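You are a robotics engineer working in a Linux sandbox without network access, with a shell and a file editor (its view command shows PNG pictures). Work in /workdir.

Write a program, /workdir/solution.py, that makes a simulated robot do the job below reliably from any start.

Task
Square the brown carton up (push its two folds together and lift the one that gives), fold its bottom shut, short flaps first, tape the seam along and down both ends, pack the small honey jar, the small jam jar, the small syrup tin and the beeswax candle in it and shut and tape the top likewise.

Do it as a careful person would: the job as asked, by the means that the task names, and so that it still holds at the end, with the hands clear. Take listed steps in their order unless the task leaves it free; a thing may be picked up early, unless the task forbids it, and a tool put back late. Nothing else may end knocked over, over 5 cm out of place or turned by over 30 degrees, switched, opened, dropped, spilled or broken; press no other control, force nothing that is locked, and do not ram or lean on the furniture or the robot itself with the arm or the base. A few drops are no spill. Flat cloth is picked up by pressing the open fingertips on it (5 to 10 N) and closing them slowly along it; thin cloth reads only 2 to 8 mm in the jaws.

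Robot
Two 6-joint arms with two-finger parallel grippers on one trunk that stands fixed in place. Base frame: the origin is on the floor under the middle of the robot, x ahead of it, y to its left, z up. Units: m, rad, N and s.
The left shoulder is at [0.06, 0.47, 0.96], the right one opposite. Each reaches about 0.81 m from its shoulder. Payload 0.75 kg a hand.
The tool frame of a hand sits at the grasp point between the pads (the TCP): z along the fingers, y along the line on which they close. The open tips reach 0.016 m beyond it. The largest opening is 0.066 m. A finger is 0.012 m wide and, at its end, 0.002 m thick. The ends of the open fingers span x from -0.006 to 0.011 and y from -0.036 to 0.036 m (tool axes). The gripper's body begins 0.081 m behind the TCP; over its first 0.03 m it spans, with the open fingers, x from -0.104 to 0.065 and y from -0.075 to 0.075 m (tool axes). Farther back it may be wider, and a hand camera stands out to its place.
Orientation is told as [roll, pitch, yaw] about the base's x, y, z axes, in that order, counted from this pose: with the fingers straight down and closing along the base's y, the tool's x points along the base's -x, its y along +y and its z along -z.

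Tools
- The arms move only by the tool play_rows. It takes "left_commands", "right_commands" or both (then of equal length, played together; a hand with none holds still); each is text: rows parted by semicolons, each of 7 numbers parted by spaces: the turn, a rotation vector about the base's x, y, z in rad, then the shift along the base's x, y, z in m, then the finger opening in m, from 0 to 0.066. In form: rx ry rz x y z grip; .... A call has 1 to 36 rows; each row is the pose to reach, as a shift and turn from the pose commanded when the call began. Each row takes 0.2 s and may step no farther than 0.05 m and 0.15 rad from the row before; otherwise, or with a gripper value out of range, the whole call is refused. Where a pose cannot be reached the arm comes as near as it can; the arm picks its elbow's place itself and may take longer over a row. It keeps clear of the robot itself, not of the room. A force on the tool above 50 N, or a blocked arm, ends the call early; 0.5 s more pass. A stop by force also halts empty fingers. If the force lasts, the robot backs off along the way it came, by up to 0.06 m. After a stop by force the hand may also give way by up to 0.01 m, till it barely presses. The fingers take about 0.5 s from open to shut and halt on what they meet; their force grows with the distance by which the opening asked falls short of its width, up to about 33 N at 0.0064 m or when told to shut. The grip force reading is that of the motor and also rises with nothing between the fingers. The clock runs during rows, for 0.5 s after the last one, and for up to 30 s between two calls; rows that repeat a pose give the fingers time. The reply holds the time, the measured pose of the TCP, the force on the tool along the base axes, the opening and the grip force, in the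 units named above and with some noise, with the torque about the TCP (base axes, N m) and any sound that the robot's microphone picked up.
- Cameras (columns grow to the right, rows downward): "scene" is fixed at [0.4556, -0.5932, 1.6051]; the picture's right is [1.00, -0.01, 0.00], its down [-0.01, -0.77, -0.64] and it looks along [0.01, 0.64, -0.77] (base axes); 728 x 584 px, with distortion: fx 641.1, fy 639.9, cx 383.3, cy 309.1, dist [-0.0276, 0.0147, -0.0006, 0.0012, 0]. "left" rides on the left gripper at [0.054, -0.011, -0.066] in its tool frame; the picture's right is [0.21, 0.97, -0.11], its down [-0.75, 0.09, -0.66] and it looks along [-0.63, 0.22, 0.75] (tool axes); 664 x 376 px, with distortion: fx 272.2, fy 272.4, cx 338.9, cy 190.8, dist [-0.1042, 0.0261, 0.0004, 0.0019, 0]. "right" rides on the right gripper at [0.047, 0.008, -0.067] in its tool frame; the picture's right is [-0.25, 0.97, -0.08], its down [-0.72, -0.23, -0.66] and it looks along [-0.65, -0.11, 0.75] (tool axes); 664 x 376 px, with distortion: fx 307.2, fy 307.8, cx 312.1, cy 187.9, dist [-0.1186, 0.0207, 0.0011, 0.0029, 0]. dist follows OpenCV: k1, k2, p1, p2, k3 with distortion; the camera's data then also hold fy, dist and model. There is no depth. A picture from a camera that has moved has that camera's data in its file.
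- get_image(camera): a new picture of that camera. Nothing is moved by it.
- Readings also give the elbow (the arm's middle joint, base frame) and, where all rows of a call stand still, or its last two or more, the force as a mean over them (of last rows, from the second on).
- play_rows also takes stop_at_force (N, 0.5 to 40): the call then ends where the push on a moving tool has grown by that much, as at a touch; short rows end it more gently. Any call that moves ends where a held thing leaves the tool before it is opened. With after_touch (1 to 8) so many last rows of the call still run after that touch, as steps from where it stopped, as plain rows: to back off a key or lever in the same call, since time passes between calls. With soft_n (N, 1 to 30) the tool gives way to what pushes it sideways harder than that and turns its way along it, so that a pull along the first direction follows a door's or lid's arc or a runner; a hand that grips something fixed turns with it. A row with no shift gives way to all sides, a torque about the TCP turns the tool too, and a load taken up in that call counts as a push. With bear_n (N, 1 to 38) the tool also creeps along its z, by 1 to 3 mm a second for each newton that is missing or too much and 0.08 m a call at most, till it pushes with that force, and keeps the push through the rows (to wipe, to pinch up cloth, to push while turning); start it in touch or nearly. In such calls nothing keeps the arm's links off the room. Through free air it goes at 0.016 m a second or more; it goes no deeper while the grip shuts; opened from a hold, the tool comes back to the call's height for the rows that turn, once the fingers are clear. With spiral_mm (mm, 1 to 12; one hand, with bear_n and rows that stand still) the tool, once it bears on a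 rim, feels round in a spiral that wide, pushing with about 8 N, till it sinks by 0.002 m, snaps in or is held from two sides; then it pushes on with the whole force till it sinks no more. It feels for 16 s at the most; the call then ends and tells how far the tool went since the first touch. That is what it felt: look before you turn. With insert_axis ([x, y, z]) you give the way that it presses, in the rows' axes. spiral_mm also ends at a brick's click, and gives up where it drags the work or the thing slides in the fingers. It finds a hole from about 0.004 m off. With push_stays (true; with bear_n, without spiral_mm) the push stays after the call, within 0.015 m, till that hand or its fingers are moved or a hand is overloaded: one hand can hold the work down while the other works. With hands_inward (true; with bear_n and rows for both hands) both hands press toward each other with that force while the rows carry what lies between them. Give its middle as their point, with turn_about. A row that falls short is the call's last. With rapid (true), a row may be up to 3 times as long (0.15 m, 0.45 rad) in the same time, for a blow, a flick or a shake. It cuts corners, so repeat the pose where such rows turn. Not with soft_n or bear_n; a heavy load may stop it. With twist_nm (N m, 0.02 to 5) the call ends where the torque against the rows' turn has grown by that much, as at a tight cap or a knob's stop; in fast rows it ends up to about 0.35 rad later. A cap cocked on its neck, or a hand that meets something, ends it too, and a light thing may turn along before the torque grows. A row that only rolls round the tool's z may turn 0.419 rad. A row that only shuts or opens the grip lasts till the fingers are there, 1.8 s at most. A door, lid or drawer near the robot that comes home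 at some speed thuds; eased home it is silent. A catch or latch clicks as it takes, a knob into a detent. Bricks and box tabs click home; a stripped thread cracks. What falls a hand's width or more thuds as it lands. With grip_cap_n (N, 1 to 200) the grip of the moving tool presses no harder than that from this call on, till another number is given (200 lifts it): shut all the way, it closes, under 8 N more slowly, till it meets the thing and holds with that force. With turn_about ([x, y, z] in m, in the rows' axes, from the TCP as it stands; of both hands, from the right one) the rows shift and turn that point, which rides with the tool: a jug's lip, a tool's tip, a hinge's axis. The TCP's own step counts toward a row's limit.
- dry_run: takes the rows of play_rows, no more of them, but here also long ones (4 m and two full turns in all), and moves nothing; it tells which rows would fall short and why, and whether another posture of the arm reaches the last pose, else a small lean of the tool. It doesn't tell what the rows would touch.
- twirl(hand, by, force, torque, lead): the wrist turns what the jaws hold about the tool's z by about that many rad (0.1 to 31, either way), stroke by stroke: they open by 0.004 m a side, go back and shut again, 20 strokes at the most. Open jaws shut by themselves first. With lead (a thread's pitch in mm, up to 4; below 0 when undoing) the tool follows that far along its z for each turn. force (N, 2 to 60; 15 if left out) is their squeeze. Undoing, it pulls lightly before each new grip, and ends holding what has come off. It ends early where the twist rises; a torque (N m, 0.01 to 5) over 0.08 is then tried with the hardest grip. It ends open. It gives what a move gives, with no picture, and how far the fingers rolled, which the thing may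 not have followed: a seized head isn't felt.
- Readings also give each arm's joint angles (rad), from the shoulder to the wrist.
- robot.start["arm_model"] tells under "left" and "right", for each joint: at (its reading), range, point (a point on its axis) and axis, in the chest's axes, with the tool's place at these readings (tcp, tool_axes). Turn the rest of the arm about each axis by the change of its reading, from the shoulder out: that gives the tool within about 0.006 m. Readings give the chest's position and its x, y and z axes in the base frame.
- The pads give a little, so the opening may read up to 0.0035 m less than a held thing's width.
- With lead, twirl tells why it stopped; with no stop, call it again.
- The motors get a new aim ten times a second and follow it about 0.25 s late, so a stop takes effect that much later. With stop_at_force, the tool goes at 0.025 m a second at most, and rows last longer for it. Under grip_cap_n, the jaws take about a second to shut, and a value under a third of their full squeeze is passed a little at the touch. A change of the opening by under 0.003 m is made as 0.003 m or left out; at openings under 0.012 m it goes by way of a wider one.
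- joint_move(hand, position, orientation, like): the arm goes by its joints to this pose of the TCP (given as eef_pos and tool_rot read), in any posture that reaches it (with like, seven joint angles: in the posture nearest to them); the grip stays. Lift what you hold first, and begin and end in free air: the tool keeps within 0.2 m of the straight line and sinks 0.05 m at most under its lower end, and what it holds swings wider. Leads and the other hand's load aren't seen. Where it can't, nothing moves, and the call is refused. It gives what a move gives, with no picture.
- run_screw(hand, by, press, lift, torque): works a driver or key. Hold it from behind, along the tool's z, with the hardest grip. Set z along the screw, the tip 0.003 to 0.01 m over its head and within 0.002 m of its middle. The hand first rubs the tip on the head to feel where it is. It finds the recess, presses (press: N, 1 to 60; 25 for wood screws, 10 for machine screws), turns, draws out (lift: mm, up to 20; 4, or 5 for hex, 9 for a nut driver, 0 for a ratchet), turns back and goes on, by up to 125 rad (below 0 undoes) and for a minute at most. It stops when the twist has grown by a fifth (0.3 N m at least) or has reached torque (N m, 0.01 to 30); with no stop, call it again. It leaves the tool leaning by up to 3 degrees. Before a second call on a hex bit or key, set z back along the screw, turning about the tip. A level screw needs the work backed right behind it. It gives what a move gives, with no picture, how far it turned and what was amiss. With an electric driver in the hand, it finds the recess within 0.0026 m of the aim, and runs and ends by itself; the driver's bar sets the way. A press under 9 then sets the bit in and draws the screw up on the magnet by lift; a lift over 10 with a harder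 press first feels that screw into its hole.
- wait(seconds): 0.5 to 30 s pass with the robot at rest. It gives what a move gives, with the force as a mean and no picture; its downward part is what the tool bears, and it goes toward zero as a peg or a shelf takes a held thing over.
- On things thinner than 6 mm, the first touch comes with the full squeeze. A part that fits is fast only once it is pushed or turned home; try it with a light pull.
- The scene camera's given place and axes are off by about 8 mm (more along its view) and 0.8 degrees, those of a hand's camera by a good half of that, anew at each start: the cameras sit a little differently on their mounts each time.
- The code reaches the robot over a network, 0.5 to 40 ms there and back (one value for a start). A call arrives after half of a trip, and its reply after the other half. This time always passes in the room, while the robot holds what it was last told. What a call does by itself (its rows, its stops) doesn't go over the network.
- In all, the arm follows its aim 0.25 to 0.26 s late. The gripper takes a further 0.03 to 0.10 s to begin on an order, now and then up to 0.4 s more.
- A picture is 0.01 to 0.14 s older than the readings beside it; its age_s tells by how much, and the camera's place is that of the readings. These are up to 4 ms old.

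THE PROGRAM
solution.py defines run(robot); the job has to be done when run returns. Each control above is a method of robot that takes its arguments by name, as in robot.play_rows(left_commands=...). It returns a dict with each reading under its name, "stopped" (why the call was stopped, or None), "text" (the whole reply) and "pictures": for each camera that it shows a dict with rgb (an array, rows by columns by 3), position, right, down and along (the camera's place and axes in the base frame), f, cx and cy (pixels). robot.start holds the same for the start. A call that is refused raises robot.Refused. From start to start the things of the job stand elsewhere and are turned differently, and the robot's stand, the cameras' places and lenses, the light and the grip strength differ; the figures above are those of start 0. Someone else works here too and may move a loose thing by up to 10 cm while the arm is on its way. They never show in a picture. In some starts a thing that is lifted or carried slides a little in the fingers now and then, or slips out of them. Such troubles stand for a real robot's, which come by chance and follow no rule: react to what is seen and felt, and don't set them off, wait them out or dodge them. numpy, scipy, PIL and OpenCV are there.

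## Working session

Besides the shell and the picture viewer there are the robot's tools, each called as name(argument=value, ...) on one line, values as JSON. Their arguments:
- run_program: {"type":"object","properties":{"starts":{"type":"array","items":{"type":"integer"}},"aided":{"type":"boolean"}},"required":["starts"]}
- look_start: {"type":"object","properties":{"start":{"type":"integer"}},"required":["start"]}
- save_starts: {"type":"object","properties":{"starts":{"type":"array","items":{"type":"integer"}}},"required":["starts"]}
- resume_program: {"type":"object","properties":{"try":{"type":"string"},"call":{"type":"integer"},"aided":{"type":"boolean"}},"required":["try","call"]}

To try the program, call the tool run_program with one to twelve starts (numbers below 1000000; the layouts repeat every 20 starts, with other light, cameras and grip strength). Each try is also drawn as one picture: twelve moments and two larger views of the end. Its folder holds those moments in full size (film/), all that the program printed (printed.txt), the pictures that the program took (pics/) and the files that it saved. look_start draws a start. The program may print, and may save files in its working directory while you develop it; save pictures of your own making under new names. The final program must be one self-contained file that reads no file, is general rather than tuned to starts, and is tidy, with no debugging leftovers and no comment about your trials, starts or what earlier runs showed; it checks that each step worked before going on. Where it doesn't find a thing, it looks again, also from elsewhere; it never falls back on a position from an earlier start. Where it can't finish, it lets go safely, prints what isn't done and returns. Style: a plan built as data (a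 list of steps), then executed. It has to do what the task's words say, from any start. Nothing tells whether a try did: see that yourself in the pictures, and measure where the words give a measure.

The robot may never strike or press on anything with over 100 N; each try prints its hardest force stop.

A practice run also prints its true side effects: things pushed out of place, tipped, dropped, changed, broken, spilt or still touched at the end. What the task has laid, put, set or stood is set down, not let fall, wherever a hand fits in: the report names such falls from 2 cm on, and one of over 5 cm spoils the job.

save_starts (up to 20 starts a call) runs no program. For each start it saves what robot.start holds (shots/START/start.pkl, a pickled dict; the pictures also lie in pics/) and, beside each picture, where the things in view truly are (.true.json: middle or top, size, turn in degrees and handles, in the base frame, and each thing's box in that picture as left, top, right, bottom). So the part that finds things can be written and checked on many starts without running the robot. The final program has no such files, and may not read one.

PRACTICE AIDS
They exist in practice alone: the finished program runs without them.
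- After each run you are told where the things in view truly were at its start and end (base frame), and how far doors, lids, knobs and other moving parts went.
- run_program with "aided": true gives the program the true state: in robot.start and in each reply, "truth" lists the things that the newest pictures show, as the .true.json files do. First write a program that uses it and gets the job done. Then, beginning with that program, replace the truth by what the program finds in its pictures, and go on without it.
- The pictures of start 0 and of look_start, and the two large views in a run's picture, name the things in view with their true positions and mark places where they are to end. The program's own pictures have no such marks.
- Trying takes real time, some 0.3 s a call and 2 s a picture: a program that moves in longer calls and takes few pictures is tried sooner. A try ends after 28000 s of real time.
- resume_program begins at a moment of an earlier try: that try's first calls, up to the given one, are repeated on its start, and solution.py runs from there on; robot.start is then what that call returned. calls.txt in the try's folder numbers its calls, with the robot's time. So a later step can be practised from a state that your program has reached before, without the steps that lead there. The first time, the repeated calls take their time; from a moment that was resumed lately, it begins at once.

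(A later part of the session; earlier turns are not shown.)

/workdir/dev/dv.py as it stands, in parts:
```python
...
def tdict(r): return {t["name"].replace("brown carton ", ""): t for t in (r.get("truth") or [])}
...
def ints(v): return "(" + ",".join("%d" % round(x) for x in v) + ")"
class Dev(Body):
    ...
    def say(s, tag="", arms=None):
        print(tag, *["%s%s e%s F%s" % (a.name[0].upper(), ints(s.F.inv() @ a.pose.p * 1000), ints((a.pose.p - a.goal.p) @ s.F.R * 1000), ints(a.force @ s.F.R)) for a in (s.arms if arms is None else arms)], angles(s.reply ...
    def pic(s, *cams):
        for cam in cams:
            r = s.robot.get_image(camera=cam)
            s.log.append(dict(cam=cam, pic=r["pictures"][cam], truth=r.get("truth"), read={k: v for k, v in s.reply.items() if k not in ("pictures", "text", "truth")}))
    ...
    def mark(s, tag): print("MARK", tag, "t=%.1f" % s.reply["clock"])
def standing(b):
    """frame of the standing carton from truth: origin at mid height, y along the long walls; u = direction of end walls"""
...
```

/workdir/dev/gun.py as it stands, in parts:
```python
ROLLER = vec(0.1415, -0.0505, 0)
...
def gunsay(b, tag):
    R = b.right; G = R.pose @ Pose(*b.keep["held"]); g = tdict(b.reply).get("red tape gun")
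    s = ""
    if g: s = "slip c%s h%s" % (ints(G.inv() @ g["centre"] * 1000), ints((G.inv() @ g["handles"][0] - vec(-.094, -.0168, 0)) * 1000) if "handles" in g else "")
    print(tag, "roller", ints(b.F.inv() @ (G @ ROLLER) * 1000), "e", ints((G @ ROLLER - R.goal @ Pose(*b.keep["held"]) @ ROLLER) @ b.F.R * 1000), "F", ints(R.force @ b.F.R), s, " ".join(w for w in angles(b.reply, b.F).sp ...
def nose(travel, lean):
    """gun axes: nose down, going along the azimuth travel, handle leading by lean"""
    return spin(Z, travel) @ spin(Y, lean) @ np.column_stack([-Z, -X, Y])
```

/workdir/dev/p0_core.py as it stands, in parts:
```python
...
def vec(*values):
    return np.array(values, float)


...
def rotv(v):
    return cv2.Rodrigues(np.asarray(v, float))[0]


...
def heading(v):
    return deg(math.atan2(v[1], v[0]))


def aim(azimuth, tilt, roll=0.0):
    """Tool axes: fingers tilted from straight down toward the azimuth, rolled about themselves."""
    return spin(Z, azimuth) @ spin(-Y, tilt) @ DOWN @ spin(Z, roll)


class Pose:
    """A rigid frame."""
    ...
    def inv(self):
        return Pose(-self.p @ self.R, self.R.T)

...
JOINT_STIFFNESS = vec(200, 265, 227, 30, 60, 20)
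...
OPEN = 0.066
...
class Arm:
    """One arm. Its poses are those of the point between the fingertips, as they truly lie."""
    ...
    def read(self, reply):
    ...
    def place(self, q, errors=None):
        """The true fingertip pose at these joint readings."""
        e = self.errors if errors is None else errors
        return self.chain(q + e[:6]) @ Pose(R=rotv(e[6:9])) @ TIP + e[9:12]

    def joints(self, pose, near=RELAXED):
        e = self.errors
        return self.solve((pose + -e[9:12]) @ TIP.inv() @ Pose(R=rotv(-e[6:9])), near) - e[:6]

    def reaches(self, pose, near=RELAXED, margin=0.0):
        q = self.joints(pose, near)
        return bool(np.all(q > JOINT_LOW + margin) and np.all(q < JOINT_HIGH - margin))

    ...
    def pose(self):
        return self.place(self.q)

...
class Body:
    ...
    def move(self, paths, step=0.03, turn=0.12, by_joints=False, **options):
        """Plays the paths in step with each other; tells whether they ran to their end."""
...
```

resume_program(try="045_start7", call=102, aided=true)

```text
start 7: the program ran to its end; ended at 226 s after 12 calls; force stops 0; side effects: gift carton back bottom is still touched; gift tape gun is still touched; picture: runs/047_start7/film.png
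truly, at the start (base frame, m): brown carton middle [0.435, 0.008, 0.743], turned -102.0 degrees; small honey jar middle [0.351, 0.247, 0.775], turned -174.0 degrees; brown carton inside top [0.392, 0.017, 0.829], turned -102.0 degrees; small jam jar middle [0.483, 0.26, 0.772], turned 170.0 degrees; small syrup tin middle [0.303, -0.389, 0.776], turned 125.0 degrees; beeswax candle middle [0.565, -0.293, 0.77], turned 32.0 degrees; brown carton left bottom flap middle [0.354, 0.061, 0.75], turned to 0.0 degrees (shut 90.0, open 0.0); brown carton front bottom flap middle [0.343, 0.027, 0.743], turned to 0.0 degrees (shut 90.0, open 0.0); brown carton left wall middle [0.442, 0.042, 0.75], turned to 2.0 degrees (shut 90.0, open 0.0); brown carton back bottom flap middle [0.308, -0.139, 0.752], turned to 0.0 degrees (shut 90.0, open 0.0); brown carton right bottom flap middle [0.305, -0.174, 0.746], turned to -0.0 degrees (shut 90.0, open 0.0); brown carton back wall middle [0.4, -0.158, 0.752], turned to 178.0 degrees (shut 90.0, open 0.0); brown carton left top flap middle [0.53, 0.024, 0.75], turned to 0.0 degrees (shut 90.0, open 0.0); brown carton right wall middle [0.393, -0.193, 0.746], turned to 2.0 degrees (shut 90.0, open 0.0); brown carton front top flap middle [0.527, -0.011, 0.743], turned to 0.0 degrees (shut 90.0, open 0.0); brown carton back top flap middle [0.492, -0.178, 0.752], turned to 0.0 degrees (shut 90.0, open 0.0)
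truly, at the end (base frame, m): brown carton middle [0.369, -0.136, 0.877], turned -48.0 degrees; small honey jar middle [0.379, 0.451, 0.775], turned -140.0 degrees; brown carton inside top [0.433, -0.078, 0.922], turned -48.0 degrees; small jam jar middle [0.5, 0.451, 0.772], turned -167.0 degrees; small syrup tin middle [0.303, -0.389, 0.776], turned 125.0 degrees; beeswax candle middle [0.663, -0.357, 0.77], turned 23.0 degrees; brown carton back bottom flap middle [0.468, -0.051, 0.928], turned to 90.3 degrees (shut 90.0, open 0.0); brown carton left bottom flap middle [0.381, -0.021, 0.924], turned to 90.0 degrees (shut 90.0, open 0.0); brown carton front bottom flap middle [0.401, -0.107, 0.928], turned to 90.2 degrees (shut 90.0, open 0.0); red tape gun middle [0.274, 0.103, 0.989], turned -49.0 degrees; brown carton back wall middle [0.5, -0.022, 0.877], turned to 91.1 degrees (shut 90.0, open 0.0); brown carton left wall middle [0.353, 0.011, 0.877], turned to 88.9 degrees (shut 90.0, open 0.0); brown carton right bottom flap middle [0.488, -0.137, 0.924], turned to 90.0 degrees (shut 90.0, open 0.0); brown carton right wall middle [0.516, -0.17, 0.877], turned to 88.9 degrees (shut 90.0, open 0.0); brown carton back top flap middle [0.5, -0.022, 0.784], turned to 0.7 degrees (shut 90.0, open 0.0); brown carton left top flap middle [0.353, 0.012, 0.787], turned to -0.0 degrees (shut 90.0, open 0.0)
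truly, parts that move: brown carton left bottom flap turns from 90 (shut) to 0 (open) degrees: 0 at the start, 0 to 90 on the way, 90 at the end; brown carton front bottom flap turns from 90 (shut) to 0 (open) degrees: 0 at the start, 0 to 90.3 on the way, 90.2 at the end; brown carton left wall turns from 90 (shut) to 0 (open) degrees: 2 at the start, 2 to 88.9 on the way, 88.9 at the end; brown carton back bottom flap turns from 90 (shut) to 0 (open) degrees: 0 at the start, 0 to 90.3 on the way, 90.3 at the end; brown carton right bottom flap turns from 90 (shut) to 0 (open) degrees: -0 at the start, -0 to 90 on the way, 90 at the end; brown carton back wall turns from 90 (shut) to 0 (open) degrees: 178 at the start, 91.1 to 178 on the way, 91.1 at the end; brown carton left top flap turns from 90 (shut) to 0 (open) degrees: 0 at the start, 0 to 0 on the way, -0 at the end; brown carton right wall turns from 90 (shut) to 0 (open) degrees: 2 at the start, 2 to 88.9 on the way, 88.9 at the end
resumed 045_start7 0.0003
press L(19,-6,5) e(-1,-6,25) F(1,-3,15) kb=90 fb=90 lb=90 rb=90 rw=89 C(-84,0,-52) y-50 t90
drag L(19,-31,5) e(-1,-6,25) F(-1,10,11) kb=90 fb=90 lb=90 lw=89 rb=90 C(-84,0,-52) y-50 t90
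drag L(20,-5,6) e(0,-5,26) F(1,-12,8) kb=90 fb=90 lb=90 lw=89 rb=90 C(-84,0,-52) y-50 t90
push roller (2,135,-41) e (2,2,-1) F (9,13,-8) slip c(2,-2,0) h(1,-3,-1) kb=90 fb=90 C(-84,-1,-52) y-50
push roller (1,133,-42) e (1,5,-2) F (9,14,-9) slip c(2,-2,0) h(2,-3,0) kb=90 fb=90 C(-85,-3,-52) y-50
push roller (1,126,-43) e (1,4,-3) F (9,13,-9) slip c(2,-2,0) h(2,-3,0) kb=90 fb=90 C(-83,-11,-52) y-49
wait roller (2,126,-43) e (2,4,-3) F (9,13,-9) slip c(1,-3,0) h(2,-3,-1) kb=90 fb=90 C(-83,-11,-52) y-49
push roller (1,120,-43) e (1,4,-3) F (8,12,-9) slip c(2,-2,0) h(2,-2,0) kb=90 fb=90 C(-83,-17,-52) y-48
push roller (1,115,-43) e (1,5,-3) F (8,13,-8) slip c(1,-2,0) h(2,-3,-1) kb=90 fb=90 C(-83,-23,-52) y-48
push roller (1,108,-43) e (1,8,-3) F (9,13,-8) slip c(2,-2,0) h(2,-3,0) kb=90 fb=90 C(-82,-30,-52) y-48
end L(20,-4,5) e(0,-4,25) F(1,-11,6) kb=90 fb=90 lb=90 lw=89 rb=90 C(-82,-30,-52) y-48 t90
```

```bash
cd /workdir/dev; cat js; ./js 047 right 205 230; ./js 047 left 205 230
```

```text
#!/usr/bin/env python3
import pickle,numpy as np,sys,glob
np.set_printoptions(precision=2,suppress=True)
f=open(glob.glob('/workdir/runs/%s_*/state.pkl'%sys.argv[1])[0],'rb'); h=sys.argv[2]; t0,t1=map(float,sys.argv[3:5])
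while 1:
    try: s=pickle.load(f)
    except EOFError: break
    r=s['reply']
    if t0<=s['clock']<=t1: print(s['clock'], np.delete(r[h+'_joint angles'],2), s['arms'][h=='right'][0], r[h+'_eef_pos'], s['arms'][h=='right'][1].round(3).tolist(), r[h+'_contact_force'], r['stopped'])
212.3 [ 1.6   0.78  1.22  1.23 -1.05 -2.1 ] [ 1.6   0.78  1.22  1.25 -1.05 -2.11] [0.2018, 0.1755, 1.0178] [0.199, 0.178, 1.038] [0.5, -14.8, -1.4] None
213.8 [ 1.6   0.78  1.22  1.23 -1.05 -2.1 ] [ 1.6   0.78  1.22  1.25 -1.05 -2.11] [0.2018, 0.1755, 1.0178] [0.199, 0.178, 1.038] [0.7, -14.2, -1.4] None
215.4 [ 1.6   0.78  1.22  1.23 -1.05 -2.1 ] [ 1.6   0.78  1.22  1.25 -1.05 -2.11] [0.2018, 0.1755, 1.0178] [0.199, 0.178, 1.038] [-0.4, -14.4, -1.2] None
216.9 [ 1.6   0.78  1.22  1.23 -1.05 -2.1 ] [ 1.6   0.78  1.22  1.25 -1.05 -2.11] [0.2018, 0.1755, 1.0178] [0.199, 0.178, 1.038] [0.0, -14.6, -2.6] None
217.7 [ 1.59  0.76  1.28  1.21 -1.05 -2.07] [ 1.59  0.74  1.29  1.22 -1.04 -2.07] [0.2087, 0.1676, 1.0133] [0.211, 0.163, 1.057] [-0.9, 15.7, -7.9] None
218.4 [ 1.59  0.74  1.3   1.2  -1.05 -2.05] [ 1.58  0.73  1.31  1.21 -1.04 -2.06] [0.2095, 0.1644, 1.0137] [0.214, 0.159, 1.057] [-2.1, 16.8, -8.9] None
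219.1 [ 1.58  0.73  1.33  1.19 -1.05 -2.03] [ 1.58  0.72  1.34  1.19 -1.04 -2.04] [0.2144, 0.1596, 1.0139] [0.217, 0.155, 1.057] [-1.9, 15.6, -8.8] None
223.6 [ 1.58  0.73  1.33  1.18 -1.05 -2.03] [ 1.58  0.72  1.34  1.19 -1.04 -2.04] [0.2143, 0.1593, 1.0136] [0.217, 0.155, 1.057] [-1.6, 15.8, -8.7] None
224.3 [ 1.57  0.71  1.36  1.17 -1.04 -2.01] [ 1.57  0.7   1.37  1.18 -1.04 -2.02] [0.2174, 0.1545, 1.0133] [0.221, 0.15, 1.056] [-1.3, 14.6, -8.9] None
225.0 [ 1.57  0.7   1.39  1.16 -1.04 -2.  ] [ 1.56  0.69  1.4   1.17 -1.04 -2.  ] [0.2207, 0.1503, 1.0139] [0.225, 0.145, 1.056] [-1.9, 15.2, -8.4] None
225.7 [ 1.56  0.68  1.43  1.13 -1.04 -1.97] [ 1.55  0.66  1.44  1.14 -1.04 -1.97] [0.2238, 0.1446, 1.0138] [0.231, 0.138, 1.055] [-1.7, 15.9, -8.5] None
212.3 [ 0.78  0.56  1.35  0.96  0.67 -1.41] [-0.78  0.55  1.35 -0.96  0.67  1.4 ] [0.4242, -0.0373, 0.9614] [0.423, -0.038, 0.993] [11.7, -9.4, -2.1] None
213.8 [ 0.79  0.59  1.4   1.12  0.6  -1.58] [-0.78  0.62  1.41 -1.11  0.61  1.58] [0.4264, -0.0418, 0.941] [0.423, -0.038, 0.918] [2.9, -2.1, 15.3] None
215.4 [ 0.79  0.68  1.24  1.04  0.63 -1.47] [-0.79  0.7   1.26 -1.02  0.64  1.47] [0.4429, -0.0616, 0.9414] [0.441, -0.061, 0.926] [-6.8, 7.3, 11.1] None
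216.9 [ 0.78  0.59  1.4   1.12  0.61 -1.58] [-0.78  0.62  1.41 -1.11  0.61  1.58] [0.4269, -0.0407, 0.9414] [0.427, -0.037, 0.943] [8.5, -7.9, 8.2] None
217.7 [ 0.78  0.59  1.4   1.12  0.61 -1.59] [-0.78  0.62  1.41 -1.11  0.61  1.58] [0.4263, -0.0402, 0.9413] [0.427, -0.037, 0.943] [8.5, -7.9, 8.2] None
218.4 [ 0.78  0.59  1.4   1.12  0.61 -1.59] [-0.78  0.62  1.41 -1.11  0.61  1.58] [0.4263, -0.0402, 0.9413] [0.427, -0.037, 0.943] [8.6, -7.0, 7.4] None
219.1 [ 0.78  0.59  1.4   1.12  0.61 -1.59] [-0.78  0.62  1.41 -1.11  0.61  1.58] [0.4262, -0.0401, 0.9413] [0.427, -0.037, 0.943] [8.0, -7.0, 8.0] None
223.6 [ 0.78  0.59  1.4   1.12  0.61 -1.59] [-0.78  0.62  1.41 -1.11  0.61  1.58] [0.4262, -0.0401, 0.9413] [0.427, -0.037, 0.943] [7.4, -6.9, 8.0] None
224.3 [ 0.78  0.59  1.4   1.12  0.61 -1.59] [-0.78  0.62  1.41 -1.11  0.61  1.58] [0.4262, -0.0401, 0.9413] [0.427, -0.037, 0.943] [6.6, -6.4, 7.1] None
225.0 [ 0.78  0.59  1.4   1.12  0.61 -1.59] [-0.78  0.62  1.41 -1.11  0.61  1.58] [0.4262, -0.0401, 0.9413] [0.427, -0.037, 0.943] [6.2, -6.5, 7.0] None
225.7 [ 0.78  0.59  1.4   1.12  0.61 -1.59] [-0.78  0.62  1.41 -1.11  0.61  1.58] [0.4266, -0.04, 0.9413] [0.427, -0.037, 0.943] [7.8, -7.6, 6.3] None
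```

View /workdir/runs/047_start7/film.png

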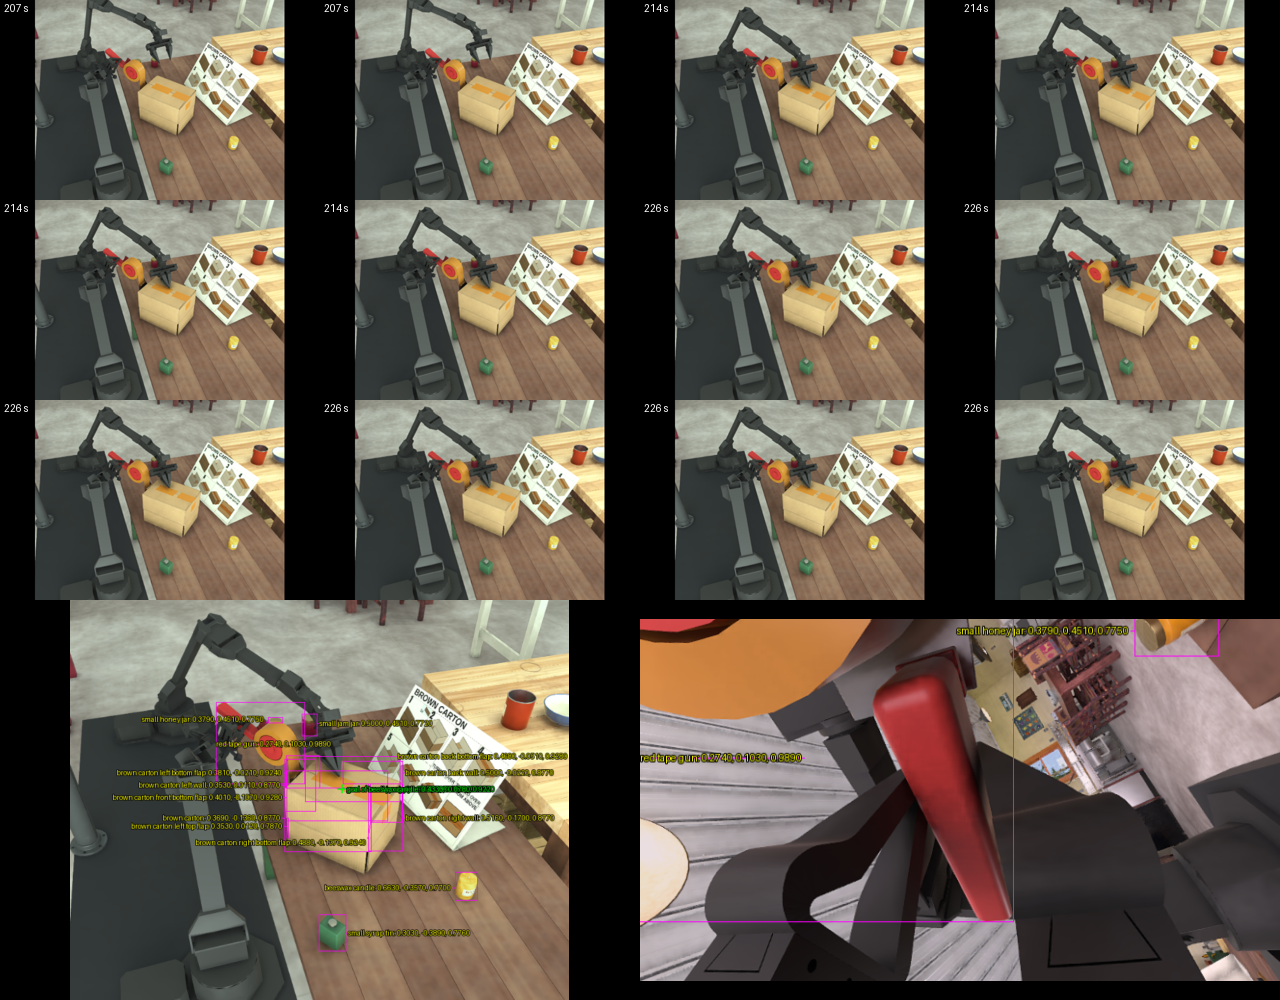

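```bash
cd /workdir/dev; python3 - <<'E'
s=open('p0_core.py').read()
s=s.replace('''    def reaches(self''','''    def pressing(self, pose, force, point=(0, 0, 0)):
        """The aim that makes the soft joints push with this force where the tool's point is stopped at the pose."""
        q = self.joints(pose, self.q_sent)
        torque = np.array([(self.place(q + d) @ point - self.place(q) @ point) @ force for d in np.eye(6) * 1e-5]) / 1e-5
        return self.place(q + torque / JOINT_STIFFNESS)

    def reaches(self''')
open('p0_core.py','w').write(s)
E
cat > e25.py <<'E'
def run(robot):
    b = Dev(robot); L, R = b.arms
    C = b.F = b.F @ Pose((0, -0.005, 0)); held = Pose(*b.keep["held"]) @ Pose((0.012, 0.007, 0.002)); b.keep["held"] = (held.p, held.R)
    G = lambda y, z, lean, x=0.0: C @ Pose((x, y, z), nose(90, lean)) @ Pose(-ROLLER) @ held.inv()
    H = lambda y, z, x=0.02: C @ Pose((x, y, z), aim(-125, 55, 0))
    b.move({R: [G(0.145, -0.04, 65)], L: [C @ Pose((0.2, 0.2, 0.05), aim(-130, 60, 0)), (H(0.0, 0.04, 0.15), 0.0), H(0.0, 0.03)]})
    b.move({L: [H(0, 0.004), L.pressing(H(0, 0.004), -Z * 22)]}, step=0.01); b.say("press", [L]); b.pic("scene")
    for f in (0, 2, 4, 6, 8, 10, 12, 15):
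        b.move({R: [R.pressing(G(0.135, -0.04, 65), -C.R[:, 1] * f, held @ ROLLER)]}); gunsay(b, "push%d" % f)
    b.say("end", [L])
E
./mk p0_core.py dv.py gun.py e25.py; ./cn 045 207.0 2>&1 | tail -3; grep -n " 20[67]" ../runs/045_start7/calls.txt
```

```text
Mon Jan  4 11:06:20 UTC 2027
  File "<stdin>", line 4, in <module>
EOFError: Ran out of input
mock ok, 12 s, min wrist 0.63
100:100 206.7 s play_rows
101:101 206.7 s get_image
```

resume_program(try="045_start7", call=102, aided=true)

```text
start 7: the program ran to its end; ended at 220 s after 11 calls; force stops 0; side effects: gift carton back bottom is still touched; gift tape gun is still touched; picture: runs/048_start7/film.png
truly, at the start (base frame, m): brown carton middle [0.435, 0.008, 0.743], turned -102.0 degrees; small honey jar middle [0.351, 0.247, 0.775], turned -174.0 degrees; brown carton inside top [0.392, 0.017, 0.829], turned -102.0 degrees; small jam jar middle [0.483, 0.26, 0.772], turned 170.0 degrees; small syrup tin middle [0.303, -0.389, 0.776], turned 125.0 degrees; beeswax candle middle [0.565, -0.293, 0.77], turned 32.0 degrees; brown carton left bottom flap middle [0.354, 0.061, 0.75], turned to 0.0 degrees (shut 90.0, open 0.0); brown carton front bottom flap middle [0.343, 0.027, 0.743], turned to 0.0 degrees (shut 90.0, open 0.0); brown carton left wall middle [0.442, 0.042, 0.75], turned to 2.0 degrees (shut 90.0, open 0.0); brown carton back bottom flap middle [0.308, -0.139, 0.752], turned to 0.0 degrees (shut 90.0, open 0.0); brown carton right bottom flap middle [0.305, -0.174, 0.746], turned to -0.0 degrees (shut 90.0, open 0.0); brown carton back wall middle [0.4, -0.158, 0.752], turned to 178.0 degrees (shut 90.0, open 0.0); brown carton left top flap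 middle [0.53, 0.024, 0.75], turned to 0.0 degrees (shut 90.0, open 0.0); brown carton right wall middle [0.393, -0.193, 0.746], turned to 2.0 degrees (shut 90.0, open 0.0); brown carton front top flap middle [0.527, -0.011, 0.743], turned to 0.0 degrees (shut 90.0, open 0.0); brown carton back top flap middle [0.492, -0.178, 0.752], turned to 0.0 degrees (shut 90.0, open 0.0)
truly, at the end (base frame, m): brown carton middle [0.365, -0.132, 0.877], turned -49.0 degrees; small honey jar middle [0.379, 0.451, 0.775], turned -140.0 degrees; brown carton inside top [0.43, -0.075, 0.922], turned -49.0 degrees; small jam jar middle [0.5, 0.451, 0.772], turned -167.0 degrees; small syrup tin middle [0.303, -0.389, 0.776], turned 125.0 degrees; beeswax candle middle [0.663, -0.357, 0.77], turned 23.0 degrees; brown carton back bottom flap middle [0.465, -0.049, 0.928], turned to 90.3 degrees (shut 90.0, open 0.0); brown carton left bottom flap middle [0.379, -0.018, 0.924], turned to 90.6 degrees (shut 90.0, open 0.0); brown carton front bottom flap middle [0.397, -0.104, 0.928], turned to 90.3 degrees (shut 90.0, open 0.0); red tape gun middle [0.273, 0.113, 0.991], turned -54.0 degrees; brown carton back wall middle [0.498, -0.021, 0.877], turned to 91.1 degrees (shut 90.0, open 0.0); brown carton left wall middle [0.351, 0.015, 0.877], turned to 88.9 degrees (shut 90.0, open 0.0); brown carton right bottom flap middle [0.483, -0.135, 0.924], turned to 90.5 degrees (shut 90.0, open 0.0); brown carton right wall middle [0.511, -0.168, 0.877], turned to 88.9 degrees (shut 90.0, open 0.0); brown carton back top flap middle [0.497, -0.021, 0.784], turned to 0.6 degrees (shut 90.0, open 0.0); brown carton left top flap middle [0.351, 0.015, 0.787], turned to -0.0 degrees (shut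 90.0, open 0.0)
truly, parts that move: brown carton left bottom flap turns from 90 (shut) to 0 (open) degrees: 0 at the start, 0 to 90.6 on the way, 90.6 at the end; brown carton front bottom flap turns from 90 (shut) to 0 (open) degrees: 0 at the start, 0 to 90.3 on the way, 90.3 at the end; brown carton left wall turns from 90 (shut) to 0 (open) degrees: 2 at the start, 2 to 88.9 on the way, 88.9 at the end; brown carton back bottom flap turns from 90 (shut) to 0 (open) degrees: 0 at the start, 0 to 90.3 on the way, 90.3 at the end; brown carton right bottom flap turns from 90 (shut) to 0 (open) degrees: -0 at the start, -0 to 90.5 on the way, 90.5 at the end; brown carton back wall turns from 90 (shut) to 0 (open) degrees: 178 at the start, 91.1 to 178 on the way, 91.1 at the end; brown carton left top flap turns from 90 (shut) to 0 (open) degrees: 0 at the start, 0 to 0 on the way, -0 at the end; brown carton right wall turns from 90 (shut) to 0 (open) degrees: 2 at the start, 2 to 88.9 on the way, 88.9 at the end
resumed 045_start7 0.0003
press L(19,3,5) e(-3,-15,56) F(1,-10,32) kb=90 fb=90 lb=90 rb=90 rw=89 C(-84,0,-52) y-50 t90
push0 roller (1,136,-43) e (1,1,-3) F (9,13,-8) slip c(1,-2,0) h(2,-3,0) kb=90 fb=90 C(-84,0,-52) y-50
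push2 roller (1,134,-41) e (1,5,-3) F (9,13,-8) slip c(1,-3,1) h(2,-3,0) kb=90 fb=90 C(-84,0,-52) y-50
TEXT heard: snap, rip
push4 roller (0,133,-41) e (0,9,-4) F (6,11,-5) slip c(1,-3,-1) h(1,-3,-1) kb=90 fb=90 C(-84,0,-52) y-50
push6 roller (0,132,-41) e (0,14,-6) F (6,12,-6) slip c(1,-4,0) h(2,-2,-1) kb=90 fb=90 C(-84,0,-52) y-50
push8 roller (0,127,-39) e (0,14,-5) F (3,8,-5) slip c(2,-4,0) h(2,-3,-1) kb=90 fb=90 C(-84,-6,-52) y-50
push10 roller (0,122,-39) e (1,13,-7) F (2,6,-4) slip c(2,-3,0) h(2,-2,-1) kb=90 fb=90 C(-84,-12,-52) y-50
push12 roller (-1,116,-37) e (-1,13,-7) F (2,6,-3) slip c(2,-4,0) h(2,-3,-1) kb=90 fb=90 C(-83,-17,-52) y-49
push15 roller (-2,110,-34) e (0,15,-6) F (1,6,-1) slip c(1,-4,0) h(2,-2,-1) kb=90 fb=90 C(-83,-24,-52) y-49
end L(19,4,4) e(-3,-15,56) F(0,-6,31) kb=90 fb=90 lb=91 rb=90 rw=89 C(-83,-24,-52) y-49 t90
```

```bash
cd /workdir/dev
cat >> gun.py <<'E'
def regrip(b):
    """correct held by the truth (translation only)"""
    R = b.right; held = Pose(*b.keep["held"]); g = tdict(b.reply).get("red tape gun")
    G = R.pose @ held; dc = G.inv() @ g["centre"]; dh = G.inv() @ g["handles"][0] - vec(-.094, -.0168, 0)
    w = np.cross(X, (dc - dh)) / 0.094
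    held = held @ Pose(dc, rotv(w)); b.keep["held"] = (held.p, held.R); print("regrip", ints(dc * 1000), ints(np.degrees(w)))
    return held
E
cat > e26.py <<'E'
def run(robot):
    b = Dev(robot); L, R = b.arms
    C = b.F; held = regrip(b); roller = held @ ROLLER; ey = C.R[:, 1]
    S, _ = standing(b); print("carton", ints(C.inv() @ S.p * 1000), heading(S.R[:, 1]) - heading(ey))
    G = lambda y, z, lean, x=0.0: C @ Pose((x, y, z), nose(90, lean)) @ Pose(-ROLLER) @ held.inv()
    P = lambda y, z, lean, f: R.pressing(G(y, z, lean), f, roller)
    H = lambda y, z: C @ Pose((0.003, y, z), aim(-90, 45, 0))
    K = lambda y, z, x=0.02: C @ Pose((x, y, z), aim(-125, 55, 0))
    b.move({L: [L.pressing(H(0.02, 0.004), -Z * 22)]}, step=0.01); b.say("hold", [L])
    b.move({R: [G(-0.15, -0.045, -35)]})
    for f in (2, 4, 6, 8, 10, 12):
        b.move({R: [P(-0.136, -0.045, -35, ey * f)]}, step=0.01); gunsay(b, "f%d" % f)
        if "heard" in b.reply["text"]: break
    b.move({R: [P(-0.136, -0.012, -35, ey * (f + 1))]}, step=0.005); gunsay(b, "up")
    b.move({R: [G(-0.145, -0.005, -35), G(-0.135, 0.025, -20), G(-0.112, 0.025, 0), P(-0.112, 0.012, 0, -Z * 9)]}, step=0.01); gunsay(b, "top")
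    b.move({R: [P(-0.04, 0.012, 0, -Z * 9)]}, step=0.008); gunsay(b, "top"); b.pic("scene", "left")
    b.move({L: [H(0.02, 0.004), H(0.03, 0.04), C @ Pose((0.15, 0.1, 0.06), aim(-120, 50, 0))]}); b.say("free", [])
    b.move({R: [P(0.03, 0.012, 20, -Z * 9), P(0.112, 0.012, 50, -Z * 9)]}, step=0.008); gunsay(b, "top"); b.pic("scene", "left")
    b.move({R: [G(0.112, 0.025, 50), G(0.135, 0.022, 60), G(0.148, 0.0, 65), G(0.145, -0.015, 65)]}, step=0.01); gunsay(b, "over")
    b.move({L: [(K(0.0, 0.04, 0.15), 0.0), K(0.0, 0.03), K(0, 0.004), L.pressing(K(0, 0.004), -Z * 22)]}); b.say("hold", [L])
    for f in (2, 4, 6, 8, 10, 12):
        b.move({R: [P(0.136, -0.015, 65, -ey * f)]}, step=0.01); gunsay(b, "f%d" % f)
        if "heard" in b.reply["text"]: break
    b.move({R: [P(0.136, -0.05, 65, -ey * (f + 1))]}, step=0.005); gunsay(b, "down"); b.mark("down")
    b.move({R: [G(0.16, -0.05, 60), G(0.17, -0.04, 30)]}, step=0.01); gunsay(b, "cut")
    b.move({R: [G(0.17, 0.06, 30, -0.02)]}, step=0.01); gunsay(b, "cut")
    b.move({L: [K(0, 0.004), K(0.0, 0.04), K(0.0, 0.04, 0.15)]})
    b.move({R: [G(0.0, 0.08, 0, -0.08)]}, step=0.02); gunsay(b, "cut")
    b.move({L: [C @ Pose((0.15, 0.22, 0.04), aim(-130, 60, 0)), (C @ Pose((0.03, 0.2, -0.02), aim(-100, 50, 0)), OPEN)]}); b.pic("scene", "left")
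E
./mk p0_core.py dv.py gun.py e26.py; sed -n 69p ../runs/042_start7/calls.txt; ./cn 042 $(sed -n 69p ../runs/042_start7/calls.txt | cut -d' ' -f2)
```

```text
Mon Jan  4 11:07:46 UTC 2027
69 154.3 s play_rows
69 154.3 s play_rows
resumed 042_start7 0.0000
regrip (-4,-7,-10) (0,1,-1)

[(386, 'S, _ = standing(b); print("carton", ints(C.inv() @ S.p * 1000), heading(S.R[:, 1]) - heading(ey))'), (353, 'l, r, k = (np.array(T[n + " wall"]["centre"]) for n in ("left", "right", "back"))'), (353, 'l, r, k = (np.array(T[n + " wall"]["centre"]) for n in ("left", "right", "back"))')] KeyError('left wall')
```

```bash
cd /workdir/dev; cat mock.py; sed -i 's/^    S, _ = standing(b).*/    b.say("carton", [])/' e26.py; ./mk p0_core.py dv.py gun.py e26.py;  ./cn 042 154.3
```

```text
"""ideal kinematic follower: checks reach only.  usage: mock.py START [state.pkl]"""
import sys, pickle, json, runpy, io, contextlib, numpy as np, traceback
from scipy.spatial.transform import Rotation
M = runpy.run_path("/workdir/solution.py")
class Mock:
    class Refused(Exception): pass
    def __init__(s, n, state=None):
        s.start = pickle.load(open(f"/workdir/shots/{n}/start.pkl", "rb"))
        s.start["truth"] = json.load(open(f"/workdir/shots/{n}/pics/000_scene.true.json"))["things"]
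        if state: s.start.update(pickle.load(open(state, "rb")))
        s.now = dict(s.start); s.arms = {h: M["Arm"](h, s.start) for h in ("left", "right")}; s.t = 0; s.minw = 9
    def play_rows(s, **k):
        for h, a in s.arms.items():
            if h + "_commands" in k:
                o = a.sent; rows = k[h + "_commands"].split(";")
                for row in rows:
                    v = np.array(row.split(), float); a.sent = M["Pose"](o.p + v[3:6], M["rotv"](v[:3]) @ o.R); a.q = a.solve(a.sent, a.q); s.minw = min(s.minw, abs(a.q[4]))
                q = a.q.copy(); q[[0, 3, 5]] *= -a.side
                s.now.update({h + "_eef_pos": list(a.sent.p), h + "_tool_rot": list(Rotation.from_matrix(a.sent.R @ M["DOWN"].T).as_euler("xyz")), h + "_joint angles": list(np.insert(q, 2, 0)), h + "_grip_width": v[6]})
        s.t += 0.5 + 0.2 * len(rows); s.now["clock"] = s.t
        return dict(s.now)
    def joint_move(s, hand, position, orientation, like):
        a = s.arms[hand]; a.sent = M["Pose"](position, Rotation.from_euler("xyz", orientation).as_matrix() @ M["DOWN"]); a.q = np.delete(like, 2); a.q[[0, 3, 5]] *= -a.side
        return s.play_rows(**{hand + "_commands": "0 0 0 0 0 0 %f" % s.now[hand + "_grip_width"]})
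    def wait(s, seconds): return dict(s.now)
    def get_image(s, camera): return dict(s.now)
r = Mock(*sys.argv[1:]); out = io.StringIO()
try:
    import os; os.chdir("/tmp")
    with contextlib.redirect_stdout(out): M["run"](r)
    print("mock ok, %.0f s, min wrist %.2f" % (r.t, r.minw))
except Exception as e:
    print(out.getvalue()[-200:]); print([(f.lineno, f.line[:110]) for f in traceback.extract_tb(e.__traceback__)[1:] if f.name not in ("move", "leg")], repr(e))
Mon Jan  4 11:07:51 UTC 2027
69 154.3 s play_rows
 e (3,-3,31) F (1,-1,1) slip c(389,312,-30) h(422,401,-33) kb=90 fb=90 C(-86,0,-52) y-51
cut roller (-80,-6,92) e (0,-6,12) F (1,-1,1) slip c(186,213,-92) h(191,264,-93) kb=90 fb=90 C(-86,0,-52) y-51

[(411, 'b.move({L: [C @ Pose((0.15, 0.22, 0.04), aim(-130, 60, 0)), (C @ Pose((0.03, 0.2, -0.02), aim(-100, 50, 0)), O')] Trouble('the left arm does not reach [0.313 0.105 0.91 ] (joints [-0.93  0.02  2.32 -2.05  0.1   2.24])')
```

```bash
cd /workdir/dev; sed -i 's/, (C @ Pose((0.03, 0.2, -0.02), aim(-100, 50, 0)), OPEN)\]/, (C @ Pose((0.12, 0.24, -0.02), aim(-130, 60, 0)), OPEN)]/' e26.py; ./mk p0_core.py dv.py gun.py e26.py;  ./cn 042 154.3
```

```text
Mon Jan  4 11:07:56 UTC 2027
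69 154.3 s play_rows
mock ok, 58 s, min wrist 0.36
```

resume_program(try="042_start7", call=69, aided=true)

```text
start 7: the program ran to its end; ended at 205 s after 24 calls; force stops 0; side effects: gift tape gun is still touched; picture: runs/049_start7/film.png
truly, at the start (base frame, m): brown carton middle [0.435, 0.008, 0.743], turned -102.0 degrees; small honey jar middle [0.351, 0.247, 0.775], turned -174.0 degrees; brown carton inside top [0.392, 0.017, 0.829], turned -102.0 degrees; small jam jar middle [0.483, 0.26, 0.772], turned 170.0 degrees; small syrup tin middle [0.303, -0.389, 0.776], turned 125.0 degrees; beeswax candle middle [0.565, -0.293, 0.77], turned 32.0 degrees; brown carton left bottom flap middle [0.354, 0.061, 0.75], turned to 0.0 degrees (shut 90.0, open 0.0); brown carton front bottom flap middle [0.343, 0.027, 0.743], turned to 0.0 degrees (shut 90.0, open 0.0); brown carton left wall middle [0.442, 0.042, 0.75], turned to 2.0 degrees (shut 90.0, open 0.0); brown carton back bottom flap middle [0.308, -0.139, 0.752], turned to 0.0 degrees (shut 90.0, open 0.0); brown carton right bottom flap middle [0.305, -0.174, 0.746], turned to -0.0 degrees (shut 90.0, open 0.0); brown carton back wall middle [0.4, -0.158, 0.752], turned to 178.0 degrees (shut 90.0, open 0.0); brown carton left top flap middle [0.53, 0.024, 0.75], turned to 0.0 degrees (shut 90.0, open 0.0); brown carton right wall middle [0.393, -0.193, 0.746], turned to 2.0 degrees (shut 90.0, open 0.0); brown carton front top flap middle [0.527, -0.011, 0.743], turned to 0.0 degrees (shut 90.0, open 0.0); brown carton back top flap middle [0.492, -0.178, 0.752], turned to 0.0 degrees (shut 90.0, open 0.0)
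truly, at the end (base frame, m): brown carton middle [0.358, -0.127, 0.877], turned -50.0 degrees; small honey jar middle [0.379, 0.451, 0.775], turned -140.0 degrees; brown carton inside top [0.424, -0.071, 0.922], turned -50.0 degrees; small syrup tin middle [0.303, -0.389, 0.776], turned 125.0 degrees; beeswax candle middle [0.663, -0.357, 0.77], turned 23.0 degrees; red tape gun middle [0.391, -0.163, 1.14], turned 120.0 degrees; brown carton left wall middle [0.346, 0.021, 0.877], turned to 88.9 degrees (shut 90.0, open 0.0); brown carton left bottom flap middle [0.374, -0.013, 0.922], turned to 92.6 degrees (shut 90.0, open 0.0); brown carton left top flap middle [0.346, 0.021, 0.787], turned to -0.0 degrees (shut 90.0, open 0.0); brown carton back wall middle [0.492, -0.017, 0.877], turned to 91.1 degrees (shut 90.0, open 0.0); brown carton back bottom flap middle [0.459, -0.045, 0.928], turned to 90.5 degrees (shut 90.0, open 0.0); brown carton front bottom flap middle [0.391, -0.099, 0.928], turned to 90.4 degrees (shut 90.0, open 0.0); brown carton back top flap middle [0.492, -0.017, 0.784], turned to 0.4 degrees (shut 90.0, open 0.0); brown carton right bottom flap middle [0.477, -0.132, 0.921], turned to 93.9 degrees (shut 90.0, open 0.0); brown carton right wall middle [0.504, -0.165, 0.877], turned to 88.9 degrees (shut 90.0, open 0.0); brown carton front top flap middle [0.358, -0.127, 0.784], turned to 0.1 degrees (shut 90.0, open 0.0)
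truly, parts that move: brown carton left bottom flap turns from 90 (shut) to 0 (open) degrees: 0 at the start, 0 to 94.5 on the way, 92.6 at the end; brown carton front bottom flap turns from 90 (shut) to 0 (open) degrees: 0 at the start, 0 to 90.5 on the way, 90.4 at the end; brown carton left wall turns from 90 (shut) to 0 (open) degrees: 2 at the start, 2 to 88.9 on the way, 88.9 at the end; brown carton back bottom flap turns from 90 (shut) to 0 (open) degrees: 0 at the start, 0 to 90.5 on the way, 90.5 at the end; brown carton right bottom flap turns from 90 (shut) to 0 (open) degrees: -0 at the start, -0 to 93.9 on the way, 93.9 at the end; brown carton back wall turns from 90 (shut) to 0 (open) degrees: 178 at the start, 91.1 to 178 on the way, 91.1 at the end; brown carton left top flap turns from 90 (shut) to 0 (open) degrees: 0 at the start, 0 to 0 on the way, -0 at the end; brown carton right wall turns from 90 (shut) to 0 (open) degrees: 2 at the start, 2 to 88.9 on the way, 88.9 at the end
resumed 042_start7 0.0009
regrip (1,-7,-10) (0,1,0)
carton kb=90 fb=90 lb=90 rb=90 rw=89 C(-86,0,-52) y-51 t90
hold L(2,26,4) e(-5,-18,56) F(0,-6,30) kb=90 fb=90 lb=90 rb=91 rw=89 C(-86,4,-52) y-50 t90
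TEXT heard: rip
f2 roller (2,-135,-46) e (3,-4,-3) F (9,-8,-8) slip c(1,-1,1) h(0,0,0) kb=90 fb=90 C(-85,5,-52) y-50
up roller (3,-135,-13) e (3,-7,-4) F (0,-3,-12) slip c(1,-1,0) h(1,0,1) kb=90 fb=90 C(-85,5,-52) y-50
TEXT heard: rip
top roller (0,-113,14) e (13,5,27) F (3,-1,14) slip c(3,4,4) h(4,4,4) kb=90 fb=90 C(-85,5,-52) y-50
TEXT heard: rip, rip
top roller (-3,-45,16) e (10,-1,29) F (7,-1,6) slip c(5,6,4) h(5,7,4) kb=90 fb=90 C(-85,5,-52) y-50
free kb=90 fb=90 lb=94 rb=94 rw=89 C(-85,5,-52) y-50 t90
TEXT heard: rip, rip, rip, rip, rip
TEXT heard: rip
top roller (-3,111,4) e (10,-12,27) F (-7,-8,3) slip c(10,12,4) h(12,6,4) kb=90 fb=90 C(-85,5,-52) y-50
over roller (1,146,-12) e (1,1,3) F (1,2,0) slip c(12,8,3) h(14,7,2) kb=90 fb=90 C(-84,-5,-52) y-50
hold L(19,3,5) e(-3,-16,58) F(2,-13,32) kb=90 fb=90 lb=93 rb=93 rw=89 C(-85,-6,-52) y-50 t90
TEXT heard: snap, rip
f2 roller (0,143,-17) e (0,13,-4) F (9,16,-7) slip c(13,7,3) h(13,8,3) kb=90 fb=90 C(-85,-6,-52) y-50
TEXT heard: rip
down roller (0,141,-48) e (0,14,0) F (1,7,0) slip c(13,8,3) h(13,8,2) kb=90 fb=90 C(-85,-7,-52) y-50
MARK down t=190.2
cut roller (-2,191,-40) e (-2,21,0) F (8,17,-6) slip c(10,10,4) h(11,11,4) kb=90 fb=90 C(-85,-7,-52) y-50
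TEXT heard: snap
cut roller (-17,170,61) e (3,0,1) F (0,1,-10) slip c(13,5,3) h(13,12,5) kb=90 fb=90 C(-85,-7,-52) y-50
cut roller (-78,1,82) e (2,1,2) F (10,4,-2) slip c(12,4,4) h(12,11,4) kb=90 fb=90 C(-85,-7,-52) y-50
```

```bash
cd /workdir/dev; ls ../runs/049_start7/pics | tail -8; ./mp 049 2 660 200,130,560,400
```

```text
116_scene.json
116_scene.png
117_left.json
117_left.png
129_scene.json
129_scene.png
130_left.json
130_left.png
```

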